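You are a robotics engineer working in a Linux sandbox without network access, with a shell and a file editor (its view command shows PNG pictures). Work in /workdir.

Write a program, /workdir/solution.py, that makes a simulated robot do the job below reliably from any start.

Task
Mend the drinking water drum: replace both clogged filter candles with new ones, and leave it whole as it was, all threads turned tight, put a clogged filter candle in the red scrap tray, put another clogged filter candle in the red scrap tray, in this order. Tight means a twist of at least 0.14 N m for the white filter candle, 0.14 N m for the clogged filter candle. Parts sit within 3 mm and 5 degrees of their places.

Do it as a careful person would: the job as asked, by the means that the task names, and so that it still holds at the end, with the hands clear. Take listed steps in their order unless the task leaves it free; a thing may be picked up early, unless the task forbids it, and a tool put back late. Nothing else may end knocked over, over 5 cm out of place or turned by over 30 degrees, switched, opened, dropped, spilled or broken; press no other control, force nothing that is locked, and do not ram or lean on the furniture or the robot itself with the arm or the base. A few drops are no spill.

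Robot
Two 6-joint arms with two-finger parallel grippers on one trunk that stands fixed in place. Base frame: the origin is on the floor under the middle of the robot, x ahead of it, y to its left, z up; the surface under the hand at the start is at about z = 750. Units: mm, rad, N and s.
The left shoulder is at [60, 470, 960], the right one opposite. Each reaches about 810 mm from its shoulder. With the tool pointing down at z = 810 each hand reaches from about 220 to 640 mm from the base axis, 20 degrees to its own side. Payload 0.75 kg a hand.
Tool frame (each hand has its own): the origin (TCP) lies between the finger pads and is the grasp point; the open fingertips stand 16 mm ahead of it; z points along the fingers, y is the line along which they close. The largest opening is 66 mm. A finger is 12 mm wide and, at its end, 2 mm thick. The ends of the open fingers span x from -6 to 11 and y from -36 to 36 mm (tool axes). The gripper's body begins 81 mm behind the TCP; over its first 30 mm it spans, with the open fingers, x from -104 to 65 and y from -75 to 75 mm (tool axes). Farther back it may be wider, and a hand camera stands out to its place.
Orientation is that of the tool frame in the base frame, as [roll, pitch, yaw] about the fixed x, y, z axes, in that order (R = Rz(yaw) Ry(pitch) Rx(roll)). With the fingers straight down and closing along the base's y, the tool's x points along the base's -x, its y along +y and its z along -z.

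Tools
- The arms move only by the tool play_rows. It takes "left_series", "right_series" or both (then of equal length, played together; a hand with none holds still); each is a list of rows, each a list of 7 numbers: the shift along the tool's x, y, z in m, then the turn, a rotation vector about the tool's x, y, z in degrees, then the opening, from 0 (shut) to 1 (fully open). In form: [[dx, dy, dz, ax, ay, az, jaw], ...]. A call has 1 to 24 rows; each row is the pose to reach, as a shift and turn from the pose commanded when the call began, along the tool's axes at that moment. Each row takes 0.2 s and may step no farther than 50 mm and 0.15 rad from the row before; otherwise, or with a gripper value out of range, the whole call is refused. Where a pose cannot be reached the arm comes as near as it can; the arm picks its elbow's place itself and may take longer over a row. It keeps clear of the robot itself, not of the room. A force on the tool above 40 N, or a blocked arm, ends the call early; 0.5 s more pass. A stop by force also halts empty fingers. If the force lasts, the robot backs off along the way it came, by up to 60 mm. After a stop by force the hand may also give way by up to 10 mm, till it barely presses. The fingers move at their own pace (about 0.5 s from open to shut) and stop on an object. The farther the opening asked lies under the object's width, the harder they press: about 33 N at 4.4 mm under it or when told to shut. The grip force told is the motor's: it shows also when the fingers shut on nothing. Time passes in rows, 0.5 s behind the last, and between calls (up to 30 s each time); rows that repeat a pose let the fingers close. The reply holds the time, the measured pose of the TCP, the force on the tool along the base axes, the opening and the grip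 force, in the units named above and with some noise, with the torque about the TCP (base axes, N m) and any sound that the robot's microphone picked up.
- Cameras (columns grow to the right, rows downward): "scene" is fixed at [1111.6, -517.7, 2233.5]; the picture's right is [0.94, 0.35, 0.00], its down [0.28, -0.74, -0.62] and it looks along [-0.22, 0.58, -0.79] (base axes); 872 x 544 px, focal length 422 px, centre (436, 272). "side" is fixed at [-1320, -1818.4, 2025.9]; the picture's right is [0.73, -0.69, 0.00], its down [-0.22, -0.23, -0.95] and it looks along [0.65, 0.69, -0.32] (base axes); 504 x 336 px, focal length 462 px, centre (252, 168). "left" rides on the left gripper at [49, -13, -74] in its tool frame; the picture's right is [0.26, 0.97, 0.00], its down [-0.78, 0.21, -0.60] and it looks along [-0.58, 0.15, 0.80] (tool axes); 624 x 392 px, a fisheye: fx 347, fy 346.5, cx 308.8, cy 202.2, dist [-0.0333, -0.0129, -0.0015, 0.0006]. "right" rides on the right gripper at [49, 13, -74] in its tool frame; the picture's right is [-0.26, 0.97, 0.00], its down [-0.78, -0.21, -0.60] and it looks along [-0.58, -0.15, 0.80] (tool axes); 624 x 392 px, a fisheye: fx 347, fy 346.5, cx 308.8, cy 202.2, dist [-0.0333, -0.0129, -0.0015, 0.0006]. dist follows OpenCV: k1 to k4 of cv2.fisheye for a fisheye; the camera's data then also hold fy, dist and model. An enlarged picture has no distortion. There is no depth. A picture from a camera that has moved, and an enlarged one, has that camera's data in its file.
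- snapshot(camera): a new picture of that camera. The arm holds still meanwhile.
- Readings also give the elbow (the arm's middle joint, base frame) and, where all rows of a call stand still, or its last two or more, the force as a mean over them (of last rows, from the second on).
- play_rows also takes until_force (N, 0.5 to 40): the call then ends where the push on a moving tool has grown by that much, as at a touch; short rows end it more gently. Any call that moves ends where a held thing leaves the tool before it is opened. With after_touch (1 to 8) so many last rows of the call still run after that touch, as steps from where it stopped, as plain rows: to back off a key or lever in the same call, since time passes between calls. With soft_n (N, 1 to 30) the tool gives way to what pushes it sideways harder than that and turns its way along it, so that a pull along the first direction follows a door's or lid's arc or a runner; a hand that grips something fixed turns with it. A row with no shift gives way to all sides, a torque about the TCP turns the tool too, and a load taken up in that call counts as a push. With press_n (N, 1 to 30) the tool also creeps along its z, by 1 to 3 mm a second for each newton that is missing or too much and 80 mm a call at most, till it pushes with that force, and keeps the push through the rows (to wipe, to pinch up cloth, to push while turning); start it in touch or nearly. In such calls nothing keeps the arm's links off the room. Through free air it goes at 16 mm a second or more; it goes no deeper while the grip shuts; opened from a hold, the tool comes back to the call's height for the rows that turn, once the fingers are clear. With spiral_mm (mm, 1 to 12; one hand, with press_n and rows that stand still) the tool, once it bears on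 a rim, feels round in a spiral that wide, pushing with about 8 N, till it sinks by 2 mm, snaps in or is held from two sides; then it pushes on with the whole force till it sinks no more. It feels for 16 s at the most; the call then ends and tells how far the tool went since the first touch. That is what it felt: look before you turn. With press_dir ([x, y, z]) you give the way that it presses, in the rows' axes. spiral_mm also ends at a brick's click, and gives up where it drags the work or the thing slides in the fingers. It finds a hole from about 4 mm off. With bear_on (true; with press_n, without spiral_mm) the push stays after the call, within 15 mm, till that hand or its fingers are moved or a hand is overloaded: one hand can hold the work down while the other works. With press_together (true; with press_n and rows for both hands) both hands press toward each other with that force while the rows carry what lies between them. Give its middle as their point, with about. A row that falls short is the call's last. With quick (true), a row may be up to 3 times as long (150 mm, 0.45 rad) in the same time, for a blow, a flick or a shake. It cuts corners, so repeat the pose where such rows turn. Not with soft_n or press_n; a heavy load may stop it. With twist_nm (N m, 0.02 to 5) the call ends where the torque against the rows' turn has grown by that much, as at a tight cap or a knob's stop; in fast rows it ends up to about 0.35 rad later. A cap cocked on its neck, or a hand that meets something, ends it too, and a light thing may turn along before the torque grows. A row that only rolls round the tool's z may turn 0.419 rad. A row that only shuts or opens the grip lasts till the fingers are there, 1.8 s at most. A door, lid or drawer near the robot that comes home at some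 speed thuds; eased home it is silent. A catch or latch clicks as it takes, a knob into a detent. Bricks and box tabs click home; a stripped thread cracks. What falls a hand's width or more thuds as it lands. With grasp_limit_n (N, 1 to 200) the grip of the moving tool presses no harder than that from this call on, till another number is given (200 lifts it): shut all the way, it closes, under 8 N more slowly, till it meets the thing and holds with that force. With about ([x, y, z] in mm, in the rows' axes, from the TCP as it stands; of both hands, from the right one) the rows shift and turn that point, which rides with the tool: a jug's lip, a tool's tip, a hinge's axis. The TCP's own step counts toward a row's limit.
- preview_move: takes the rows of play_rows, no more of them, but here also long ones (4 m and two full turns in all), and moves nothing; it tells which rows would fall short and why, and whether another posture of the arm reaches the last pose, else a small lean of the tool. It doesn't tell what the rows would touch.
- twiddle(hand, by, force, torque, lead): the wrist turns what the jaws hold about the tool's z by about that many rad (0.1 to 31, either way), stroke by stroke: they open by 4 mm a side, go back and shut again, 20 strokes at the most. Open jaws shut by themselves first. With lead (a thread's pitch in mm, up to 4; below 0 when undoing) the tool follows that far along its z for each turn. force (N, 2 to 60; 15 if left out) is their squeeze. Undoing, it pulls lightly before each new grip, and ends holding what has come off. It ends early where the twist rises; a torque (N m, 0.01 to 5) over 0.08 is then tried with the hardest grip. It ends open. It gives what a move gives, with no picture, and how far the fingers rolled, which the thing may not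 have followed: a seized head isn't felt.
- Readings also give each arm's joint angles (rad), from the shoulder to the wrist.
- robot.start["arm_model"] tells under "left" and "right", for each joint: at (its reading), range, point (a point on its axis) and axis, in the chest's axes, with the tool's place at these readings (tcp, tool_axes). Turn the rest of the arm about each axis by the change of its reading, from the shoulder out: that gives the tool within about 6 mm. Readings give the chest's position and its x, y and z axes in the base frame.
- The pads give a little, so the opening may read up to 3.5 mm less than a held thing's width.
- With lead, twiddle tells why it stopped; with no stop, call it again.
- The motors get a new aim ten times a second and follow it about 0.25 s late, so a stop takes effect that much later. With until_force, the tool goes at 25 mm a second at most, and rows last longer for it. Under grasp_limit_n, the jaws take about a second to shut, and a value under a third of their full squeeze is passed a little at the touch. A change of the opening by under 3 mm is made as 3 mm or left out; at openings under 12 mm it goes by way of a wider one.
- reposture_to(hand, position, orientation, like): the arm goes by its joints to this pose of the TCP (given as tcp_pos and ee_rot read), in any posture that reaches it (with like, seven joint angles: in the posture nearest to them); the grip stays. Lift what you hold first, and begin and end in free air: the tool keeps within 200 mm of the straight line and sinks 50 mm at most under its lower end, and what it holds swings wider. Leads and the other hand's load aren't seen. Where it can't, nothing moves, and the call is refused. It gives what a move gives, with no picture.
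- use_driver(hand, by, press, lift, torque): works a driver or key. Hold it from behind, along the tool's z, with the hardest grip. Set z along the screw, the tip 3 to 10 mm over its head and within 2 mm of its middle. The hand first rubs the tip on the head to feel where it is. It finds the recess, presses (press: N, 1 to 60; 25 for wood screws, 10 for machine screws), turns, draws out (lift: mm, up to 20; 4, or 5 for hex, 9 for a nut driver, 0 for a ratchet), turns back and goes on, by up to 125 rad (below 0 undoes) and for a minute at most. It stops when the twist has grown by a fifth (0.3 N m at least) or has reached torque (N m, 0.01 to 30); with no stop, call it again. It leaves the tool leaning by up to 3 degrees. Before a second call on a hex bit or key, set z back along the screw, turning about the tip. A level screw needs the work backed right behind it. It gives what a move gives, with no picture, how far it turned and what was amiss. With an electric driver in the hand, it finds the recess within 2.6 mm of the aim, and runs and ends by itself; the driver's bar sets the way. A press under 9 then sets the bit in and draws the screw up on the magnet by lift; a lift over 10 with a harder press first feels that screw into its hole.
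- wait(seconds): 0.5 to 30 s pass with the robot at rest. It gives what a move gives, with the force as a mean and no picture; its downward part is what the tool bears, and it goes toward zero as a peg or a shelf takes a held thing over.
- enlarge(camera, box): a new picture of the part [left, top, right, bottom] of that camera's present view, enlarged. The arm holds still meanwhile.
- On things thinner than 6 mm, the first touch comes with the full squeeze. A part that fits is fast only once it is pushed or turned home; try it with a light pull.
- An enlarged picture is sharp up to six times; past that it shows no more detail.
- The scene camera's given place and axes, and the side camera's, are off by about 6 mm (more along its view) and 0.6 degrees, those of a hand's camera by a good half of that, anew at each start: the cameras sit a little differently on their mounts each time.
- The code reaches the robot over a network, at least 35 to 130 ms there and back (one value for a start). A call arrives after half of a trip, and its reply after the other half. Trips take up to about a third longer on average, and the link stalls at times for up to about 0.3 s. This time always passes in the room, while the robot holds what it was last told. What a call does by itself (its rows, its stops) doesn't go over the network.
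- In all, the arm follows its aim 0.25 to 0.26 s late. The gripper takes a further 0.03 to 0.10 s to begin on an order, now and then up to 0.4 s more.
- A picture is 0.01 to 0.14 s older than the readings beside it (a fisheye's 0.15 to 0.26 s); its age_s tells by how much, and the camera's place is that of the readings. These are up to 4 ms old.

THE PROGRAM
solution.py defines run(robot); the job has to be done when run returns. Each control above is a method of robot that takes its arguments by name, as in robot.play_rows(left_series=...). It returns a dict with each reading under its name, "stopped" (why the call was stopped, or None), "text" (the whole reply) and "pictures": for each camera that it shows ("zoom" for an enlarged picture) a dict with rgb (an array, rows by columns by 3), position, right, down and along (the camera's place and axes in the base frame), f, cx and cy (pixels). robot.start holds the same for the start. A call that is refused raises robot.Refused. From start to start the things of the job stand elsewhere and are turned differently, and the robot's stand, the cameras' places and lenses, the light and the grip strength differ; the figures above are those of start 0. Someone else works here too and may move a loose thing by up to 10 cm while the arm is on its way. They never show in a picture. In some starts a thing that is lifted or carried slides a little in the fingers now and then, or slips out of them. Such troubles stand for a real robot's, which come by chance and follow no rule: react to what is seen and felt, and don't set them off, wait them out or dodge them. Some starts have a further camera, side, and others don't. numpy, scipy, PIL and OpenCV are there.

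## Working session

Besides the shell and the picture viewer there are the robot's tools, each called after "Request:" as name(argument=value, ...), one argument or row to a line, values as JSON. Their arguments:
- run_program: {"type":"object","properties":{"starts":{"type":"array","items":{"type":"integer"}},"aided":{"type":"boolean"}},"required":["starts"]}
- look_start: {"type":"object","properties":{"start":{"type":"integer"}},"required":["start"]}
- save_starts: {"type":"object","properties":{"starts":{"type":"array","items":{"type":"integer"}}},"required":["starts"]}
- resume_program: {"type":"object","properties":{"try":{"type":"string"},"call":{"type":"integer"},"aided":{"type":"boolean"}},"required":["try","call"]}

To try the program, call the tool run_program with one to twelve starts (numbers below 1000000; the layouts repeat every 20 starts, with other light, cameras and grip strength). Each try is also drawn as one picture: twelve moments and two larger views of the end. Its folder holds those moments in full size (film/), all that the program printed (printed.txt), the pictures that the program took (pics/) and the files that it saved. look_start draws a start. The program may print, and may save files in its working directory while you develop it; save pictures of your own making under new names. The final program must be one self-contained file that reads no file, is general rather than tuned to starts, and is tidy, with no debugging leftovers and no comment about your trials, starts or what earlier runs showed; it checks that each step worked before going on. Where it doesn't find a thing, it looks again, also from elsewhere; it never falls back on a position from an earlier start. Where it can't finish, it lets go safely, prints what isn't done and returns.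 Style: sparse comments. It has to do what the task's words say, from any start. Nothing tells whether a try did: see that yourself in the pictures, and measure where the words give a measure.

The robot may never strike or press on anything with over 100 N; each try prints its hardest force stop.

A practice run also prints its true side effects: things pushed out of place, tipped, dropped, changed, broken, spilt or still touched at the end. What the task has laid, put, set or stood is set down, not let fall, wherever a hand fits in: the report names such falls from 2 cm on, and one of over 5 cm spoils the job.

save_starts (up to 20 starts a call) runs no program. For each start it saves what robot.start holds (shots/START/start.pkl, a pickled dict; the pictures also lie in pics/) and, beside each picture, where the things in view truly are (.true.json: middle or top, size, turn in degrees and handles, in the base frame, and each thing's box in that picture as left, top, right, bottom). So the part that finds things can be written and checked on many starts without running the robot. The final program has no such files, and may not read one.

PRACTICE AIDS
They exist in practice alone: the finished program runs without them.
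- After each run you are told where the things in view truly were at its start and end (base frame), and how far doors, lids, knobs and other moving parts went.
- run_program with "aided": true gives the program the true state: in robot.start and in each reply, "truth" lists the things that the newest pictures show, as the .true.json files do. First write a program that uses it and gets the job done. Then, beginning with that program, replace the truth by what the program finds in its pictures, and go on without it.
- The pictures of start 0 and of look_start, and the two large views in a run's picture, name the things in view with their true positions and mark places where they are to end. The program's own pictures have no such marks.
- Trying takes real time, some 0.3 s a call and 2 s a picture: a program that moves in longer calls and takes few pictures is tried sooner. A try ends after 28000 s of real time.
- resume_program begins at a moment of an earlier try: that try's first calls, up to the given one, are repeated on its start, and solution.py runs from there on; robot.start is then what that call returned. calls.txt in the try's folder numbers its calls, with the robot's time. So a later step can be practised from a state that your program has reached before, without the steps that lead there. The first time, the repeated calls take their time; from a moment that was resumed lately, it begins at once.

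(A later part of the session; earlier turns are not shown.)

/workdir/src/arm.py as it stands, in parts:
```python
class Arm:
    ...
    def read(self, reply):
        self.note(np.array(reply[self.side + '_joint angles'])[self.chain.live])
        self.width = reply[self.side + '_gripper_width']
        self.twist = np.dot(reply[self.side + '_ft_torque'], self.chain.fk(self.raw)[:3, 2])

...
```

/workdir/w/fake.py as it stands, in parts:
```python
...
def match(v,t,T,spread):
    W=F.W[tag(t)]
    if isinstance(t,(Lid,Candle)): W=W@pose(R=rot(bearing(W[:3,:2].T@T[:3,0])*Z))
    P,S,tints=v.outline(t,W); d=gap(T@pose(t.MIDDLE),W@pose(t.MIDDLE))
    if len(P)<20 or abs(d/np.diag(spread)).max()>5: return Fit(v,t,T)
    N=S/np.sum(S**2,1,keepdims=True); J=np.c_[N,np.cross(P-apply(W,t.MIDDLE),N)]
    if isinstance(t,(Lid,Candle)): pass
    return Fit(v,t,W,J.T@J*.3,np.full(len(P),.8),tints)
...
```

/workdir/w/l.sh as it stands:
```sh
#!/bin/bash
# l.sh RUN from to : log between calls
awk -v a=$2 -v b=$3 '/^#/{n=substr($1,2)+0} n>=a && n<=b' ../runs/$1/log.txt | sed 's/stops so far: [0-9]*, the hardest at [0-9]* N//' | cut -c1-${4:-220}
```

```bash
cd /workdir/w; cat drift.py; for s in 20 21 22 25 26 27 30 31 32 39; do echo "--- $s"; python - <<E
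import re
L=open('../runs/014_start$s/log.txt').read().split('\n')
last=None; acts=[]
for l in L:
    if l.startswith('=='): print('  ',l[:40]) if 'take_out' in l or 'fit' in l or 'close' in l else 0
    m=re.match(r'#(\d+) t\S+ (\S+) l (\d+) \[(.*?)\] .* F \[(.*?)\] tw (\S+)',l)
    if m and m[2] in('turn.roll','snug.roll','slide.move','put_in.move','take_out.move'): acts.append(f"{m[1]}:{m[2][:-5]}(Fz{m[5].split(',')[2]})")
    m=re.match(r'#(\d+) SNAP.*DRUM\[(\d+),(\d+),(\d+)\]y(-?\d+)t(\d+)',l)
    if m:
        cur=[int(v) for v in m.groups()[1:]]
        if last and (abs(cur[0]-last[0])+abs(cur[1]-last[1])>4 or abs(cur[3]-last[3])>2 or cur[4]>0): print('     ',m[1],cur,[a-b for a,b in zip(cur,last)],acts[-3:])
        last=cur; acts=[]
E
done
```

```text
import sys,re
for name in sys.argv[1:]:
    last=None; out=[]; step=''
    for l in open(f'../runs/{name}/log.txt'):
        if l.startswith('=='): step=l.split()[1]
        m=re.match(r'#(\d+) SNAP \w (\S+).*DRUM\[(-?\d+),(-?\d+),(\d+)\]y(-?\d+)t(\d+)',l)
        if m:
            v=[int(m[i]) for i in (3,4,6)]
            if last and (abs(v[0]-last[0])+abs(v[1]-last[1])>3 or abs(v[2]-last[2])>2): out.append(f"#{m[1]} {step}/{m[2].split('.')[0]} {v[0]-last[0]},{v[1]-last[1]},{v[2]-last[2]}d")
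            last=v
    print(name,' | '.join(out))
--- 20
   == take_out [0] try 0 t186.0
   == fit [0] try 0 t353.6
      233 [435, 247, 838, -88, 0] [4, -3, 0, 2, 0] ['226:turn(Fz 10.7)']
   == take_out [1] try 0 t644.6
   == fit [1] try 0 t794.6
   == close_drum [] try 0 t993.0
--- 21
   == take_out [0] try 0 t174.9
   == fit [0] try 0 t354.4
      319 [418, 153, 838, -94, 0] [-3, 3, 0, -1, 0] ['316:snug(Fz 19.0)', '317:snug(Fz 23.0)', '318:snug(Fz 19.6)']
      331 [415, 156, 838, -96, 0] [-3, 3, 0, -2, 0] ['328:snug(Fz 22.4)', '329:snug(Fz 22.2)', '330:snug(Fz 24.1)']
      377 [408, 163, 838, -98, 0] [-5, 5, 0, -1, 0] ['350:snug(Fz 23.1)', '351:snug(Fz 23.0)', '352:snug(Fz 23.5)']
      389 [406, 166, 838, -99, 0] [-2, 3, 0, -1, 0] ['386:snug(Fz 21.0)', '387:snug(Fz 20.3)', '388:snug(Fz 20.2)']
      401 [403, 169, 838, -100, 0] [-3, 3, 0, -1, 0] ['398:snug(Fz 22.2)', '399:snug(Fz 22.5)', '400:snug(Fz 24.3)']
      413 [401, 172, 838, -101, 0] [-2, 3, 0, -1, 0] ['410:snug(Fz 22.4)', '411:snug(Fz 21.6)', '412:snug(Fz 18.5)']
      440 [396, 178, 838, -104, 0] [-3, 4, 0, -2, 0] ['433:snug(Fz 22.6)', '434:snug(Fz 19.5)', '435:snug(Fz 20.0)']
   == take_out [1] try 0 t688.9
      455 [430, 152, 838, -105, 0] [34, -26, 0, -1, 0] ['450:slide(Fz 0.9)', '451:slide(Fz 2.7)']
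      492 [430, 156, 838, -105, 0] [2, 3, 0, -1, 0] ['485:turn(Fz -0.3)']
   == fit [1] try 0 t876.6
   == close_drum [] try 0 t1107.6
--- 22
   == take_out [0] try 0 t193.1
      120 [514, 241, 838, -73, 0] [-15, -7, 0, 17, 0] ['113:turn(Fz 0.1)']
   == take_out [0] try 1 t304.9
   == take_out [0] try 2 t304.9
   == take_out [0] try 3 t304.9
   == take_out [0] try 4 t304.9
--- 25
   == take_out [0] try 0 t192.4
   == fit [0] try 0 t363.9
   == fit [0] try 1 t432.3
   == fit [0] try 2 t445.2
   == fit [0] try 3 t472.6
   == fit [0] try 4 t480.4
--- 26
   == take_out [0] try 0 t243.6
   == take_out [0] try 1 t282.4
   == take_out [0] try 2 t290.9
   == take_out [0] try 3 t301.1
      123 [435, 218, 838, -89, 0] [5, 18, 0, 1, 0] ['102:turn(Fz -1.0)', '103:turn(Fz 0.8)']
      158 [423, 212, 838, -75, 0] [-12, -4, 0, 14, 0] ['151:turn(Fz -2.0)']
      173 [421, 207, 838, -73, 0] [-2, -5, 0, 2, 0] ['166:turn(Fz 7.8)']
      189 [419, 204, 838, -72, 0] [-2, -3, 0, 1, 0] ['182:turn(Fz -3.0)']
   == fit [0] try 0 t485.1
      282 [421, 201, 838, -74, 0] [3, -2, 0, -1, 0] ['275:turn(Fz 15.2)']
   == take_out [1] try 0 t737.9
      504 [411, 211, 838, -71, 0] [-3, -4, 0, 3, 0] ['501:turn(Fz 0.0)', '502:take_out(Fz -11.3)', '503:take_out(Fz -7.9)']
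   == fit [1] try 0 t899.4
      550 [429, 202, 838, -71, 0] [18, -9, 0, 0, 0] ['546:slide(Fz -2.2)']
      608 [428, 204, 838, -70, 0] [-1, 4, 0, 1, 0] ['601:turn(Fz 13.2)']
      647 [426, 212, 838, -69, 0] [-1, 4, 0, 0, 0] ['644:snug(Fz 23.6)', '645:snug(Fz 23.1)', '646:snug(Fz 24.8)']
   == close_drum [] try 0 t1101.6
--- 27
   == take_out [0] try 0 t180.5
      122 [424, 352, 838, -89, 0] [-3, 3, 0, 1, 0] ['115:turn(Fz -0.5)']
   == fit [0] try 0 t354.9
      337 [413, 361, 838, -91, 0] [-3, 2, 0, 0, 0] ['310:snug(Fz 20.1)', '311:snug(Fz 21.8)', '312:snug(Fz 20.8)']
   == take_out [1] try 0 t653.0
   == take_out [1] try 1 t653.0
   == take_out [1] try 2 t653.0
   == take_out [1] try 3 t653.0
   == take_out [1] try 4 t653.0
--- 30
   == take_out [0] try 0 t171.4
      81 [499, 174, 838, -91, 0] [-31, 24, 0, -1, 0] ['76:slide(Fz 0.8)', '77:slide(Fz 0.5)']
   == fit [0] try 0 t367.4
   == fit [0] try 1 t636.3
   == take_out [1] try 0 t681.5
      447 [533, 152, 838, -94, 0] [41, -27, 0, -1, 0] ['442:slide(Fz 0.7)', '443:slide(Fz -0.1)']
      505 [536, 148, 838, -86, 0] [5, -1, 0, 7, 0] ['498:turn(Fz -3.7)']
   == fit [1] try 0 t884.5
   == close_drum [] try 0 t1134.9
--- 31
   == take_out [0] try 0 t186.5
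      107 [477, 200, 838, -91, 0] [-3, -3, 0, -1, 0] ['100:turn(Fz -0.4)']
   == fit [0] try 0 t358.5
   == take_out [1] try 0 t712.2
   == fit [1] try 0 t888.8
   == fit [1] try 1 t972.0
      666 [468, 216, 838, -93, 0] [-3, 2, 0, 1, 0] ['659:turn(Fz 9.3)']
   == fit [1] try 2 t1036.0
   == fit [1] try 3 t1036.0
   == fit [1] try 4 t1036.0
--- 32
   == take_out [0] try 0 t202.9
   == fit [0] try 0 t375.7
   == take_out [1] try 0 t679.3
   == fit [1] try 0 t839.7
   == close_drum [] try 0 t1056.5
--- 39
   == take_out [0] try 0 t200.0
      116 [506, 339, 838, -60, 0] [-24, -8, 0, 30, 0] ['109:turn(Fz -9.7)']
   == take_out [0] try 1 t292.3
   == take_out [0] try 2 t292.3
   == take_out [0] try 3 t292.3
   == take_out [0] try 4 t292.3
```

```bash
cd /workdir/w; ./l.sh 014_start21 195 312 175 | grep -v "SNAP" | sed 's/ q \[.* \(\S*\)\] F/ r\1 F/' 
```

```text
#195 t425.4 park.go r 24 [335.8, -384.5, 1282.5] r-0.01 F [8.2, 0.2, 9.0] tw 0.04 w 57.5
#196 t426.3 park.go r 1 [335.6, -384.6, 1282.5] r-0.01 F [9.0, -0.2, 8.9] tw 0.02 w 57.5
     track new0 0.83/125 [394.  -93.4 855.3] tilt 30.5 err [3.  2.6 0.3] moved [ 1.3  1.1 -0.4] 
     plan [0.79 0.5  0.92 0.   1.61 0.61] [429.  94. 890.] [ 0.01 -0.01 -1.  ]
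#198 t432.7 put_in.go l 15 [395.0, 129.3, 1163.0] r0.61 F [2.2, -2.2, -8.0] tw 0.05 w 46.2
#199 t434.7 put_in.go l 7 [419.2, 109.5, 1042.8] r0.61 F [-9.1, 8.4, -4.0] tw -0.01 w 46.2
     track drum 0.83/213 [428.5 144.3 837.5] tilt 0.3 yaw 88.4 err [ 1.5  0.3 -0.5] moved [-1.6  0.1 -0.5] 
     track new0 0.64/125 [424.9 103.2 997.5] tilt 5.1 err [0.9 0.2 0.5] moved [-0. -0. -0.] 
#201 t438.5 put_in.move l 12 [426.5, 94.0, 916.8] r0.62 F [-1.2, 1.5, 1.9] tw -0.0 w 46.2
#202 t439.5 put_in.move l 2 [424.0, 94.8, 913.9] r0.62 F [15.9, -16.3, -2.0] tw 0.06 w 46.2
#203 t440.6 put_in.move l 2 [423.6, 96.0, 914.5] r0.62 F [2.2, -1.4, -9.1] tw -0.03 w 46.2
     track drum 0.83/243 [429.6 144.8 837.6] tilt 0.4 yaw 88.7 err [ 2.6  0.8 -0.4] moved [ 1.1  0.7 -0.4] 
     track new0 0.70/125 [426.3  94.1 868.4] tilt 0.8 err [1.3 0.1 0.4] moved [ 0.2  0.  -0.2] 
     gauge [ 2.9 19.6]
#205 t442.4 put_in.move l 2 [427.6, 99.0, 915.6] r0.62 F [18.6, -19.2, -1.5] tw -0.04 w 46.2
#206 t443.5 put_in.move l 2 [425.4, 97.1, 916.0] r0.62 F [12.0, -12.3, -4.3] tw 0.02 w 46.2
#207 t444.5 put_in.move l 2 [424.4, 95.8, 917.2] r0.59 F [14.5, -15.9, -2.8] tw -0.04 w 46.2
#208 t445.6 put_in.move l 2 [425.2, 97.9, 915.1] r0.59 F [4.5, -4.6, 3.1] tw 0.07 w 46.2
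#209 t446.6 put_in.move l 2 [426.7, 97.4, 917.9] r0.59 F [-16.7, 18.2, -5.0] tw 0.02 w 46.2
#210 t447.7 put_in.move l 2 [425.8, 97.9, 916.9] r0.59 F [15.5, -13.6, -2.9] tw -0.04 w 46.2
     track drum 0.81/244 [428.5 145.1 837.5] tilt 0.4 yaw 89.9 err [ 1.5  1.1 -0.5] moved [-1.1  0.3 -0.5] 
     track new0 0.70/125 [428.7  95.9 870.9] tilt 0.4 err [ 1.7  0.9 -0.1] moved [-0. -0.  0.] 
     gauge [ 0.8 22.3]
#212 t450.4 put_in.move l 6 [425.1, 97.0, 901.7] r0.64 F [7.5, -6.1, 12.4] tw 0.04 w 46.2
     track drum 0.80/186 [429.7 145.1 837.7] tilt 0.3 yaw 88.5 err [ 2.7  1.1 -0.3] moved [ 1.1 -0.3 -0.3] 
     track new0 0.71/125 [428.   95.1 855.7] tilt 0.5 err [ 2.   1.1 -0.3] moved [-0.1  0.1 -0.1] 
     gauge [0.7 7.1]
#214 t452.2 turn.press l 2 [425.2, 96.9, 901.6] r0.64 F [10.9, -10.1, 19.1] tw 0.02 w 46.2
#215 t454.7 turn.roll l 9 [425.1, 96.6, 900.1] r-2.94 F [2.7, 0.1, 11.3] tw -0.05 w 46.2
#216 t455.8 release.press l 2 [425.2, 96.8, 900.1] r-2.95 F [0.4, 0.8, -3.8] tw -0.04 w 46.2
#217 t457.0 release.grip l 2 [424.7, 96.2, 900.5] r-2.95 F [-4.7, 6.2, -4.9] tw -0.05 w 57.2
#218 t458.9 release.move l 6 [423.7, 95.8, 949.8] r-2.95 F [3.1, -1.4, -7.9] tw -0.0 w 57.2
#219 t462.6 grip_socket.roll l 15 [424.3, 94.5, 955.6] r2.94 F [7.4, -7.9, -3.1] tw -0.03 w 57.2
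     plan [0.79 0.64 1.03 0.   1.48 2.96] [429.  95. 896.] [ 0. -0. -1.]
#220 t464.4 close_on.grip l 2 [424.8, 94.3, 955.2] r2.95 F [9.6, -9.9, 4.8] tw -0.01 w 66.0
#221 t465.9 close_on.go l 4 [424.5, 96.9, 949.4] r2.96 F [-17.6, 16.9, -5.4] tw 0.04 w 66.0
     track drum 0.82/377 [429.7 142.9 837.3] tilt 0.6 yaw 88.2 err [ 2.7 -1.1 -0.7] moved [ 0.3 -1.8 -0.7] 
#223 t467.4 close_on.move l 2 [424.0, 95.2, 942.2] r2.93 F [-5.9, 4.5, 1.7] tw 0.01 w 66.0
     track drum 0.83/359 [429.9 143.8 837.5] tilt 0.2 yaw 89.3 err [ 2.9 -0.2 -0.5] moved [-0.2  0.6 -0.5] 
#225 t469.7 close_on.move l 6 [426.4, 95.5, 902.1] r2.98 F [4.5, -2.4, 6.0] tw -0.02 w 66.0
#226 t470.7 close_on.move l 2 [426.0, 97.1, 896.9] r2.95 F [-15.7, 16.2, -2.1] tw -0.01 w 66.0
#227 t471.8 close_on.move l 2 [427.3, 96.6, 899.6] r2.94 F [-2.7, 2.2, -8.4] tw -0.03 w 66.0
#228 t473.0 close_on.grip l 2 [426.7, 95.9, 900.2] r2.94 F [0.4, -2.1, -2.3] tw -0.02 w 46.2
#229 t474.1 turn.press l 2 [426.8, 95.8, 899.9] r2.94 F [-6.9, 5.8, 7.8] tw -0.03 w 46.2
#230 t477.8 turn.roll l 15 [427.3, 96.3, 897.7] r-2.93 F [2.3, -3.6, 9.9] tw -0.03 w 46.2
#231 t478.8 release.press l 2 [426.9, 96.6, 897.8] r-2.95 F [-10.8, 8.6, -2.4] tw 0.01 w 46.2
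#232 t480.9 release.grip l 2 [427.0, 96.7, 897.7] r-2.95 F [1.8, -1.5, 0.9] tw -0.05 w 57.2
#233 t482.7 release.move l 6 [427.6, 97.0, 942.3] r-2.95 F [-2.0, 0.8, -7.6] tw 0.01 w 57.2
#234 t486.4 grip_socket.roll l 15 [428.6, 96.5, 945.9] r2.94 F [8.2, -8.7, -1.7] tw -0.01 w 57.2
     plan [0.79 0.64 1.02 0.   1.48 2.96] [430.  94. 894.] [ 0. -0. -1.]
#235 t488.3 close_on.grip l 2 [428.5, 96.7, 946.1] r2.95 F [2.9, -2.5, 2.0] tw 0.02 w 66.0
#236 t489.8 close_on.go l 4 [425.5, 96.5, 942.9] r2.96 F [19.9, -19.4, 3.0] tw 0.01 w 66.0
     track drum 0.83/360 [430.8 144.4 837.5] tilt 0.5 yaw 88.3 err [ 3.8 -0.6 -0.5] moved [ 1.2  0.9 -0.5] 
#238 t492.1 close_on.move l 6 [427.9, 98.0, 898.7] r2.91 F [2.6, -4.2, 6.7] tw -0.01 w 66.0
#239 t493.1 close_on.move l 2 [425.1, 95.7, 896.9] r2.94 F [-10.3, 10.4, -0.2] tw 0.08 w 66.0
#240 t494.4 close_on.grip l 2 [425.1, 96.1, 896.4] r2.95 F [-14.1, 16.3, -0.8] tw 0.01 w 46.2
#241 t495.4 turn.press l 2 [425.1, 95.7, 896.3] r2.95 F [4.9, -4.2, 13.0] tw 0.08 w 46.2
#242 t499.1 turn.roll l 15 [424.4, 96.4, 894.0] r-2.94 F [-2.6, 3.0, 10.0] tw -0.02 w 46.2
#243 t500.1 release.press l 2 [424.3, 96.4, 894.1] r-2.95 F [-13.3, 15.1, -7.8] tw -0.06 w 46.2
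#244 t502.0 release.grip l 2 [424.4, 96.5, 894.0] r-2.95 F [2.5, -2.3, 1.6] tw -0.02 w 57.2
#245 t503.9 release.move l 6 [423.3, 95.7, 942.0] r-2.95 F [-0.9, 0.4, -8.3] tw 0.03 w 57.2
#246 t507.7 grip_socket.roll l 15 [423.2, 94.1, 947.7] r2.94 F [8.9, -8.4, -1.6] tw 0.02 w 57.2
     plan [0.79 0.64 1.03 0.   1.47 2.96] [430.  95. 892.] [ 0. -0. -1.]
#247 t510.2 close_on.grip l 2 [423.4, 93.6, 947.6] r2.94 F [2.3, -2.6, 2.1] tw 0.03 w 66.0
#248 t511.7 close_on.go l 4 [428.1, 98.4, 940.2] r2.96 F [20.0, -20.2, 3.1] tw -0.01 w 66.0
     track drum 0.82/380 [428.1 143.1 837.4] tilt 0.5 yaw 87.4 err [ 3.1 -1.9 -0.6] moved [-2.6 -1.3 -0.6] 
#250 t513.2 close_on.move l 2 [421.8, 94.9, 939.9] r2.93 F [17.7, -17.6, 0.8] tw -0.03 w 66.0
     track drum 0.81/352 [428.8 145.2 837.6] tilt 0.2 yaw 88.7 err [ 3.8  0.2 -0.4] moved [ 0.4  1.8 -0.4] 
#252 t515.6 close_on.move l 6 [422.9, 96.4, 894.2] r2.97 F [4.4, -2.4, 6.2] tw -0.01 w 66.0
#253 t516.6 close_on.move l 2 [426.0, 99.8, 896.1] r2.94 F [13.3, -14.7, -2.4] tw -0.05 w 66.0
#254 t517.9 close_on.grip l 2 [425.3, 99.0, 896.7] r2.94 F [1.3, -3.4, -3.4] tw -0.0 w 46.2
#255 t518.9 turn.press l 2 [425.3, 99.0, 896.5] r2.94 F [-0.6, 0.2, 11.4] tw -0.02 w 46.2
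#256 t522.6 turn.roll l 15 [424.9, 98.9, 894.4] r-2.93 F [-3.6, 1.4, 8.9] tw -0.03 w 46.2
#257 t523.6 release.press l 2 [424.6, 99.5, 894.8] r-2.94 F [-18.5, 17.8, -4.1] tw 0.0 w 46.2
#258 t525.7 release.grip l 2 [424.7, 99.5, 894.7] r-2.94 F [1.9, -2.6, 1.9] tw -0.05 w 57.2
#259 t527.6 release.move l 6 [425.0, 101.4, 941.6] r-2.94 F [-0.6, 1.0, -9.1] tw -0.04 w 57.2
#260 t531.2 grip_socket.roll l 15 [426.7, 100.6, 947.6] r2.94 F [5.0, -5.3, -2.3] tw 0.02 w 57.2
     plan [0.79 0.64 1.04 0.   1.46 2.96] [428.  95. 891.] [ 0. -0. -1.]
#261 t533.5 close_on.grip l 2 [426.6, 100.4, 947.7] r2.95 F [3.3, -1.8, 1.8] tw 0.03 w 66.0
#262 t535.0 close_on.go l 4 [423.3, 96.4, 939.4] r2.96 F [4.4, -2.1, 6.8] tw 0.04 w 66.0
     track drum 0.83/350 [429.8 145.7 837.4] tilt 0.5 yaw 88.1 err [ 2.8 -1.3 -0.6] moved [ 1.3  0.7 -0.6] 
#264 t537.3 close_on.move l 6 [425.9, 98.7, 895.6] r2.92 F [2.3, -4.3, 7.0] tw -0.05 w 66.0
#265 t538.3 close_on.move l 2 [424.0, 97.9, 893.0] r2.92 F [19.0, -18.1, -0.5] tw -0.01 w 66.0
#266 t539.4 close_on.move l 2 [426.4, 95.6, 894.8] r2.95 F [2.0, -1.3, -7.8] tw -0.0 w 66.0
#267 t540.4 close_on.move l 2 [427.0, 97.8, 897.0] r2.92 F [-0.9, 2.4, -7.0] tw -0.03 w 66.0
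#268 t541.5 close_on.move l 2 [423.8, 96.5, 894.2] r2.92 F [3.5, -2.6, 4.8] tw 0.05 w 66.0
#269 t543.0 close_on.grip l 2 [423.9, 97.6, 892.2] r2.92 F [2.0, -1.9, 6.6] tw 0.01 w 46.2
#270 t544.0 turn.press l 2 [423.8, 97.6, 892.1] r2.92 F [15.6, -15.3, 17.6] tw 0.05 w 46.2
#271 t546.2 turn.roll l 8 [423.1, 98.4, 890.9] r F [7.7, -6.0, 14.0] tw -0.03 w 46.2
     turn True undone 0.91
#272 t547.3 snug.press l 2 [423.0, 98.5, 890.8] r-0.11 F [20.6, -19.1, 25.6] tw -0.02 w 46.2
#273 t548.1 snug.roll l 1 [422.9, 98.6, 890.8] r-0.14 F [6.4, -5.8, 19.4] tw -0.01 w 46.2
#274 t549.0 snug.roll l 1 [422.9, 98.7, 890.8] r-0.17 F [11.7, -10.0, 21.2] tw -0.03 w 46.2
#275 t549.8 snug.roll l 1 [422.8, 98.7, 890.7] r-0.21 F [5.5, -5.4, 19.5] tw -0.02 w 46.2
#276 t550.7 snug.roll l 1 [422.8, 98.8, 890.7] r-0.24 F [12.0, -10.0, 22.7] tw -0.06 w 46.2
#277 t551.6 snug.roll l 1 [422.7, 98.8, 890.7] r-0.28 F [8.2, -6.8, 20.6] tw -0.01 w 46.2
#278 t552.5 snug.roll l 1 [422.7, 98.9, 890.7] r-0.32 F [7.4, -7.3, 20.2] tw -0.01 w 46.2
#279 t553.3 snug.roll l 1 [422.5, 99.1, 890.6] r-0.35 F [11.2, -9.4, 22.6] tw -0.03 w 46.2
#280 t554.3 snug.roll l 1 [422.5, 99.1, 890.6] r-0.38 F [8.9, -8.6, 21.3] tw -0.05 w 46.2
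#281 t555.3 snug.roll l 1 [421.8, 99.7, 890.8] r-0.43 F [-1.7, 1.8, 15.3] tw -0.04 w 46.2
#282 t556.3 snug.roll l 1 [421.9, 99.7, 890.7] r-0.45 F [16.2, -15.7, 24.5] tw -0.03 w 46.2
     track drum 0.73/168 [426.9 147.9 837.8] tilt 0.2 yaw 88.1 err [ 2.9  0.9 -0.2] moved [-3.4  2.2 -0.2] 
#284 t557.7 snug.press l 2 [420.7, 100.5, 890.2] r-0.46 F [20.0, -20.1, 23.5] tw 0.0 w 46.2
#285 t558.5 snug.roll l 1 [420.6, 100.6, 890.2] r-0.49 F [13.0, -12.8, 20.9] tw -0.03 w 46.2
#286 t559.4 snug.roll l 1 [420.5, 100.7, 890.2] r-0.53 F [14.1, -13.2, 22.8] tw -0.02 w 46.2
#287 t560.2 snug.roll l 1 [420.4, 100.7, 890.1] r-0.56 F [14.0, -14.0, 23.0] tw -0.07 w 46.2
#288 t561.0 snug.roll l 1 [420.4, 100.8, 890.1] r-0.59 F [14.7, -13.6, 22.6] tw -0.07 w 46.2
#289 t561.9 snug.roll l 1 [420.3, 100.9, 890.1] r-0.63 F [13.0, -12.8, 20.9] tw -0.05 w 46.2
#290 t562.7 snug.roll l 1 [420.2, 100.9, 890.1] r-0.66 F [8.7, -8.1, 19.2] tw -0.16 w 46.2
#291 t563.6 snug.roll l 1 [419.7, 101.2, 890.5] r-0.69 F [3.5, -3.4, 16.0] tw -0.15 w 46.2
#292 t564.4 snug.roll l 1 [419.6, 101.3, 890.4] r-0.72 F [5.1, -5.1, 18.5] tw -0.14 w 46.2
#293 t565.2 snug.roll l 1 [419.5, 101.4, 890.4] r-0.76 F [6.9, -6.9, 18.1] tw -0.21 w 46.2
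#294 t566.1 snug.roll l 1 [419.5, 101.4, 890.4] r-0.77 F [9.2, -8.6, 19.9] tw -0.22 w 46.2
     track drum 0.78/153 [426.  149.4 837.8] tilt 0.2 yaw 87.0 err [ 4.   1.4 -0.2] moved [-0.9  1.5 -0.2] 
#296 t567.5 snug.press l 2 [418.6, 102.2, 890.0] r-0.78 F [8.6, -8.5, 20.6] tw -0.09 w 46.2
#297 t568.4 snug.roll l 1 [417.9, 102.7, 890.2] r-0.78 F [17.9, -18.2, 24.7] tw -0.23 w 46.2
#298 t569.2 snug.roll l 1 [417.8, 102.7, 890.2] r-0.79 F [17.4, -17.6, 24.9] tw -0.21 w 46.2
#299 t570.1 snug.roll l 1 [417.8, 102.8, 890.2] r F [16.6, -16.3, 22.5] tw -0.27 w 46.2
#300 t570.9 snug.roll l 1 [417.7, 102.9, 890.2] r-0.81 F [15.5, -16.2, 22.2] tw -0.24 w 46.2
#301 t571.7 snug.roll l 1 [417.6, 102.9, 890.2] r-0.81 F [15.1, -15.5, 21.5] tw -0.25 w 46.2
#302 t572.6 snug.roll l 1 [417.5, 103.0, 890.2] r-0.83 F [15.8, -16.5, 22.4] tw -0.24 w 46.2
#303 t573.4 snug.roll l 1 [417.4, 103.0, 890.2] r-0.83 F [15.0, -16.7, 23.0] tw -0.26 w 46.2
#304 t574.2 snug.roll l 1 [417.4, 102.9, 890.1] r-0.85 F [9.9, -11.9, 20.6] tw -0.22 w 46.2
#305 t575.1 snug.roll l 1 [417.4, 103.0, 890.1] r-0.86 F [18.2, -18.4, 22.7] tw -0.25 w 46.2
#306 t575.9 snug.roll l 1 [417.3, 103.1, 890.1] r-0.87 F [16.1, -15.9, 22.5] tw -0.25 w 46.2
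     track drum 0.74/150 [424.5 151.6 838. ] tilt 0.2 yaw 86.1 err [ 3.5  1.6 -0. ] moved [-1.6  2.1 -0. ] 
#308 t577.3 snug.press l 2 [414.7, 105.0, 889.8] r-0.88 F [21.0, -20.6, 23.9] tw -0.02 w 46.2
#309 t578.1 snug.roll l 1 [414.7, 105.1, 889.8] r-0.88 F [15.2, -15.6, 23.4] tw -0.2 w 46.2
#310 t579.0 snug.roll l 1 [414.6, 105.1, 889.8] r-0.89 F [14.0, -14.3, 22.6] tw -0.27 w 46.2
#311 t579.8 snug.roll l 1 [414.6, 105.2, 889.7] r F [10.0, -11.2, 19.8] tw -0.23 w 46.2
#312 t580.6 snug.roll l 1 [414.5, 105.2, 889.7] r-0.91 F [5.9, -6.3, 19.3] tw -0.27 w 46.2
```

```bash
cd /workdir/w; for s in 20 21 26 27 30 31 32; do echo "--- $s"; grep "BREAK\|  snug \|  turn \|gauge\|^== fit\|^== take" ../runs/014_start$s/log.txt | cut -c1-420; done
```

```text
--- 20
== take_out [0] try 0 t186.0
     turn True undone 0.2
     turn True undone 1.51
     turn True undone 28.42
== fit [0] try 0 t353.6
     gauge [ 1.9 20.3]
     gauge [ 1.5 20.9]
     gauge [ 0.9 22.2]
     gauge [0.5 7. ]
     turn True undone 0.91
     snug True undone -0.05
   BREAK [(-1.457, 0.26), (-1.424, 0.24), (-1.398, 0.37), (-1.37, 0.28), (-1.33, 0.28), (-1.302, 0.22), (-1.271, 0.24), (-1.243, 0.28), (-1.203, 0.18), (-1.176, 0.26), (-1.147, 0.23), (-1.119, 0.23), (-1.087, 0.2), (-1.052, 0.16), (-1.03, 0.16), (-0.984, 0.06), (-0.958, 0.09), (-0.927, 0.04), (-0.895, 0.05), (-0.864, 0.02), (-0.838, 0.11), (-0.805, 0.05)]
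     snug True undone -0.11
     gauge [0.1 0.1]
== take_out [1] try 0 t644.6
     turn True undone 0.2
     turn True undone 1.52
     turn True undone 28.43
== fit [1] try 0 t794.6
     gauge [ 1.2 21.8]
     gauge [0.7 7.1]
     turn True undone 0.91
     snug True undone 0.04
     gauge [ 0.9 -2. ]
--- 21
== take_out [0] try 0 t174.9
     turn True undone 0.2
     turn True undone 1.51
     turn True undone 28.42
== fit [0] try 0 t354.4
     gauge [ 2.9 19.6]
     gauge [ 0.8 22.3]
     gauge [0.7 7.1]
     turn True undone 0.91
     snug True undone -0.26
   BREAK [(-1.243, 0.32), (-1.213, 0.29), (-1.185, 0.31), (-1.154, 0.31), (-1.121, 0.29), (-1.1, 0.3), (-1.058, 0.29), (-1.03, 0.23), (-0.995, 0.21), (-0.97, 0.2), (-0.937, 0.17), (-0.902, 0.13), (-0.876, 0.16), (-0.838, 0.1), (-0.808, 0.13), (-0.777, 0.08), (-0.747, 0.1), (-0.714, 0.11), (-0.684, 0.08), (-0.66, 0.05), (-0.63, 0.11), (-0.599, 0.07)]
     snug True undone -0.41
     gauge [ 0.  -1.3]
== take_out [1] try 0 t688.9
     turn True undone 0.2
     turn True undone 1.51
     turn True undone 28.42
== fit [1] try 0 t876.6
     gauge [ 2.6 21.4]
     gauge [ 1.9 21. ]
     gauge [ 3.  21.4]
     gauge [ 1.5 20.1]
     gauge [1.2 7.5]
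     turn True undone 0.92
     snug True undone 0.02
     gauge [ 0.3 -2.1]
--- 26
== take_out [0] try 0 t243.6
     turn True undone 0.2
     turn False undone 0.99
     turn False undone 1.57
== take_out [0] try 1 t282.4
== take_out [0] try 2 t290.9
== take_out [0] try 3 t301.1
     turn True undone 28.41
== fit [0] try 0 t485.1
     gauge [ 1.1 22.4]
     gauge [0.5 7.3]
     turn True undone 0.91
     snug True undone 0.02
   BREAK [(-0.52, 0.39), (-0.483, 0.34), (-0.457, 0.39), (-0.429, 0.36), (-0.394, 0.37), (-0.365, 0.36), (-0.335, 0.32), (-0.3, 0.31), (-0.274, 0.3), (-0.239, 0.28), (-0.209, 0.29), (-0.18, 0.22), (-0.147, 0.2), (-0.113, 0.2), (-0.08, 0.2), (-0.054, 0.13), (-0.023, 0.16), (0.01, 0.15), (0.04, 0.17), (0.068, 0.17), (0.099, 0.16), (0.127, 0.14)]
     snug True undone -0.02
     gauge [0.6 0.4]
== take_out [1] try 0 t737.9
     turn True undone 0.2
     turn True undone 1.5
     turn True undone 28.42
== fit [1] try 0 t899.4
     gauge [ 0.6 21.8]
     gauge [0.4 7.1]
     turn True undone 0.92
     snug True undone 0.08
     gauge [ 0.3 -0.5]
--- 27
== take_out [0] try 0 t180.5
     turn True undone 0.2
     turn True undone 1.5
     turn True undone 28.42
== fit [0] try 0 t354.9
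     gauge [ 1.1 18.7]
     gauge [0.4 6.6]
     turn True undone 0.92
     snug True undone -0.06
   BREAK [(-1.463, 0.23), (-1.431, 0.28), (-1.403, 0.29), (-1.374, 0.27), (-1.344, 0.3), (-1.312, 0.29), (-1.285, 0.31), (-1.25, 0.22), (-1.218, 0.18), (-1.182, 0.23), (-1.155, 0.21), (-1.126, 0.18), (-1.094, 0.15), (-1.063, 0.14), (-1.031, 0.18), (-0.995, 0.13), (-0.969, 0.05), (-0.935, 0.11), (-0.906, 0.04), (-0.88, 0.1), (-0.848, 0.13), (-0.817, 0.14)]
     snug True undone -0.11
     gauge [ 0.1 -1. ]
== take_out [1] try 0 t653.0
== take_out [1] try 1 t653.0
== take_out [1] try 2 t653.0
== take_out [1] try 3 t653.0
== take_out [1] try 4 t653.0
--- 30
== take_out [0] try 0 t171.4
     turn True undone 0.2
     turn True undone 1.5
     turn True undone 28.43
== fit [0] try 0 t367.4
     gauge [ 2.2 20.8]
     gauge [ 0.6 23. ]
     gauge [0.4 7.1]
     turn True undone 0.91
     snug True undone 0.06
   BREAK [(-1.264, 0.31), (-1.232, 0.32), (-1.201, 0.28), (-1.173, 0.31), (-1.141, 0.31), (-1.107, 0.26), (-1.077, 0.26), (-1.049, 0.26), (-1.019, 0.23), (-0.979, 0.2), (-0.953, 0.19), (-0.922, 0.14), (-0.888, 0.18), (-0.859, 0.16), (-0.824, 0.12), (-0.801, 0.15), (-0.764, 0.1), (-0.737, 0.11), (-0.705, 0.1), (-0.675, 0.12), (-0.648, 0.07), (-0.614, 0.09)]
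== fit [0] try 1 t636.3
     snug True undone 0.0
     gauge [ 0.5 -0.3]
== take_out [1] try 0 t681.5
     turn True undone 0.2
     turn True undone 1.5
     turn True undone 28.42
== fit [1] try 0 t884.5
     gauge [ 2.2 21. ]
     gauge [ 1.1 19.2]
     gauge [ 4.7 11.8]
     gauge [ 0.9 21.8]
     gauge [0.5 7.2]
     turn True undone 0.91
     snug True undone 0.01
     gauge [ 0.4 -2.4]
--- 31
== take_out [0] try 0 t186.5
     turn True undone 0.2
     turn True undone 1.52
     turn True undone 28.43
== fit [0] try 0 t358.5
     gauge [ 2.5 22.3]
     gauge [ 3.9 21.7]
     gauge [ 3.9 19.7]
     gauge [ 1.8 21.9]
     gauge [0.7 7.2]
     turn True undone 0.92
     snug True undone -0.33
   BREAK [(0.995, 0.29), (1.031, 0.31), (1.054, 0.31), (1.084, 0.32), (1.119, 0.27), (1.147, 0.26), (1.182, 0.24), (1.211, 0.23), (1.241, 0.24), (1.269, 0.22), (1.307, 0.17), (1.335, 0.17), (1.363, 0.18), (1.4, 0.12), (1.428, 0.12), (1.456, 0.07), (1.489, 0.08), (1.522, 0.1), (1.55, 0.06), (1.581, 0.06), (1.611, 0.07), (1.641, 0.04)]
     snug True undone -0.4
     gauge [ 0.1 -0.4]
== take_out [1] try 0 t712.2
     turn True undone 0.21
     turn True undone 1.51
     turn True undone 28.42
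== fit [1] try 0 t888.8
     gauge [ 6.7 20.3]
== fit [1] try 1 t972.0
     gauge [ 2.  21.2]
     gauge [ 2.3 21.8]
     gauge [ 3.4 22.1]
     gauge [ 2.6 22.1]
     gauge [0.2 7. ]
== fit [1] try 2 t1036.0
== fit [1] try 3 t1036.0
== fit [1] try 4 t1036.0
--- 32
== take_out [0] try 0 t202.9
     turn True undone 0.19
     turn True undone 1.51
     turn True undone 28.42
== fit [0] try 0 t375.7
     gauge [ 2.9 19.6]
     gauge [ 1.  21.8]
     gauge [0.4 7.1]
     turn True undone 0.91
     snug True undone -0.02
   BREAK [(-1.377, 0.31), (-1.349, 0.3), (-1.319, 0.28), (-1.292, 0.31), (-1.262, 0.27), (-1.229, 0.26), (-1.197, 0.22), (-1.168, 0.2), (-1.143, 0.22), (-1.108, 0.19), (-1.075, 0.19), (-1.045, 0.15), (-1.011, 0.16), (-0.983, 0.17), (-0.951, 0.12), (-0.922, 0.14), (-0.885, 0.1), (-0.86, 0.08), (-0.827, 0.09), (-0.801, 0.1), (-0.763, 0.1), (-0.74, 0.09)]
     snug True undone -0.08
     gauge [0.2 0.7]
== take_out [1] try 0 t679.3
     turn True undone 0.21
     turn True undone 1.51
     turn True undone 28.42
== fit [1] try 0 t839.7
     gauge [ 5.7 21.3]
     gauge [ 3.  19.7]
     gauge [ 2.2 21.4]
     gauge [ 1.4 22.3]
     gauge [0.6 7.1]
     turn True undone 0.91
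     snug True undone -0.02
     gauge [0.2 0.1]
```

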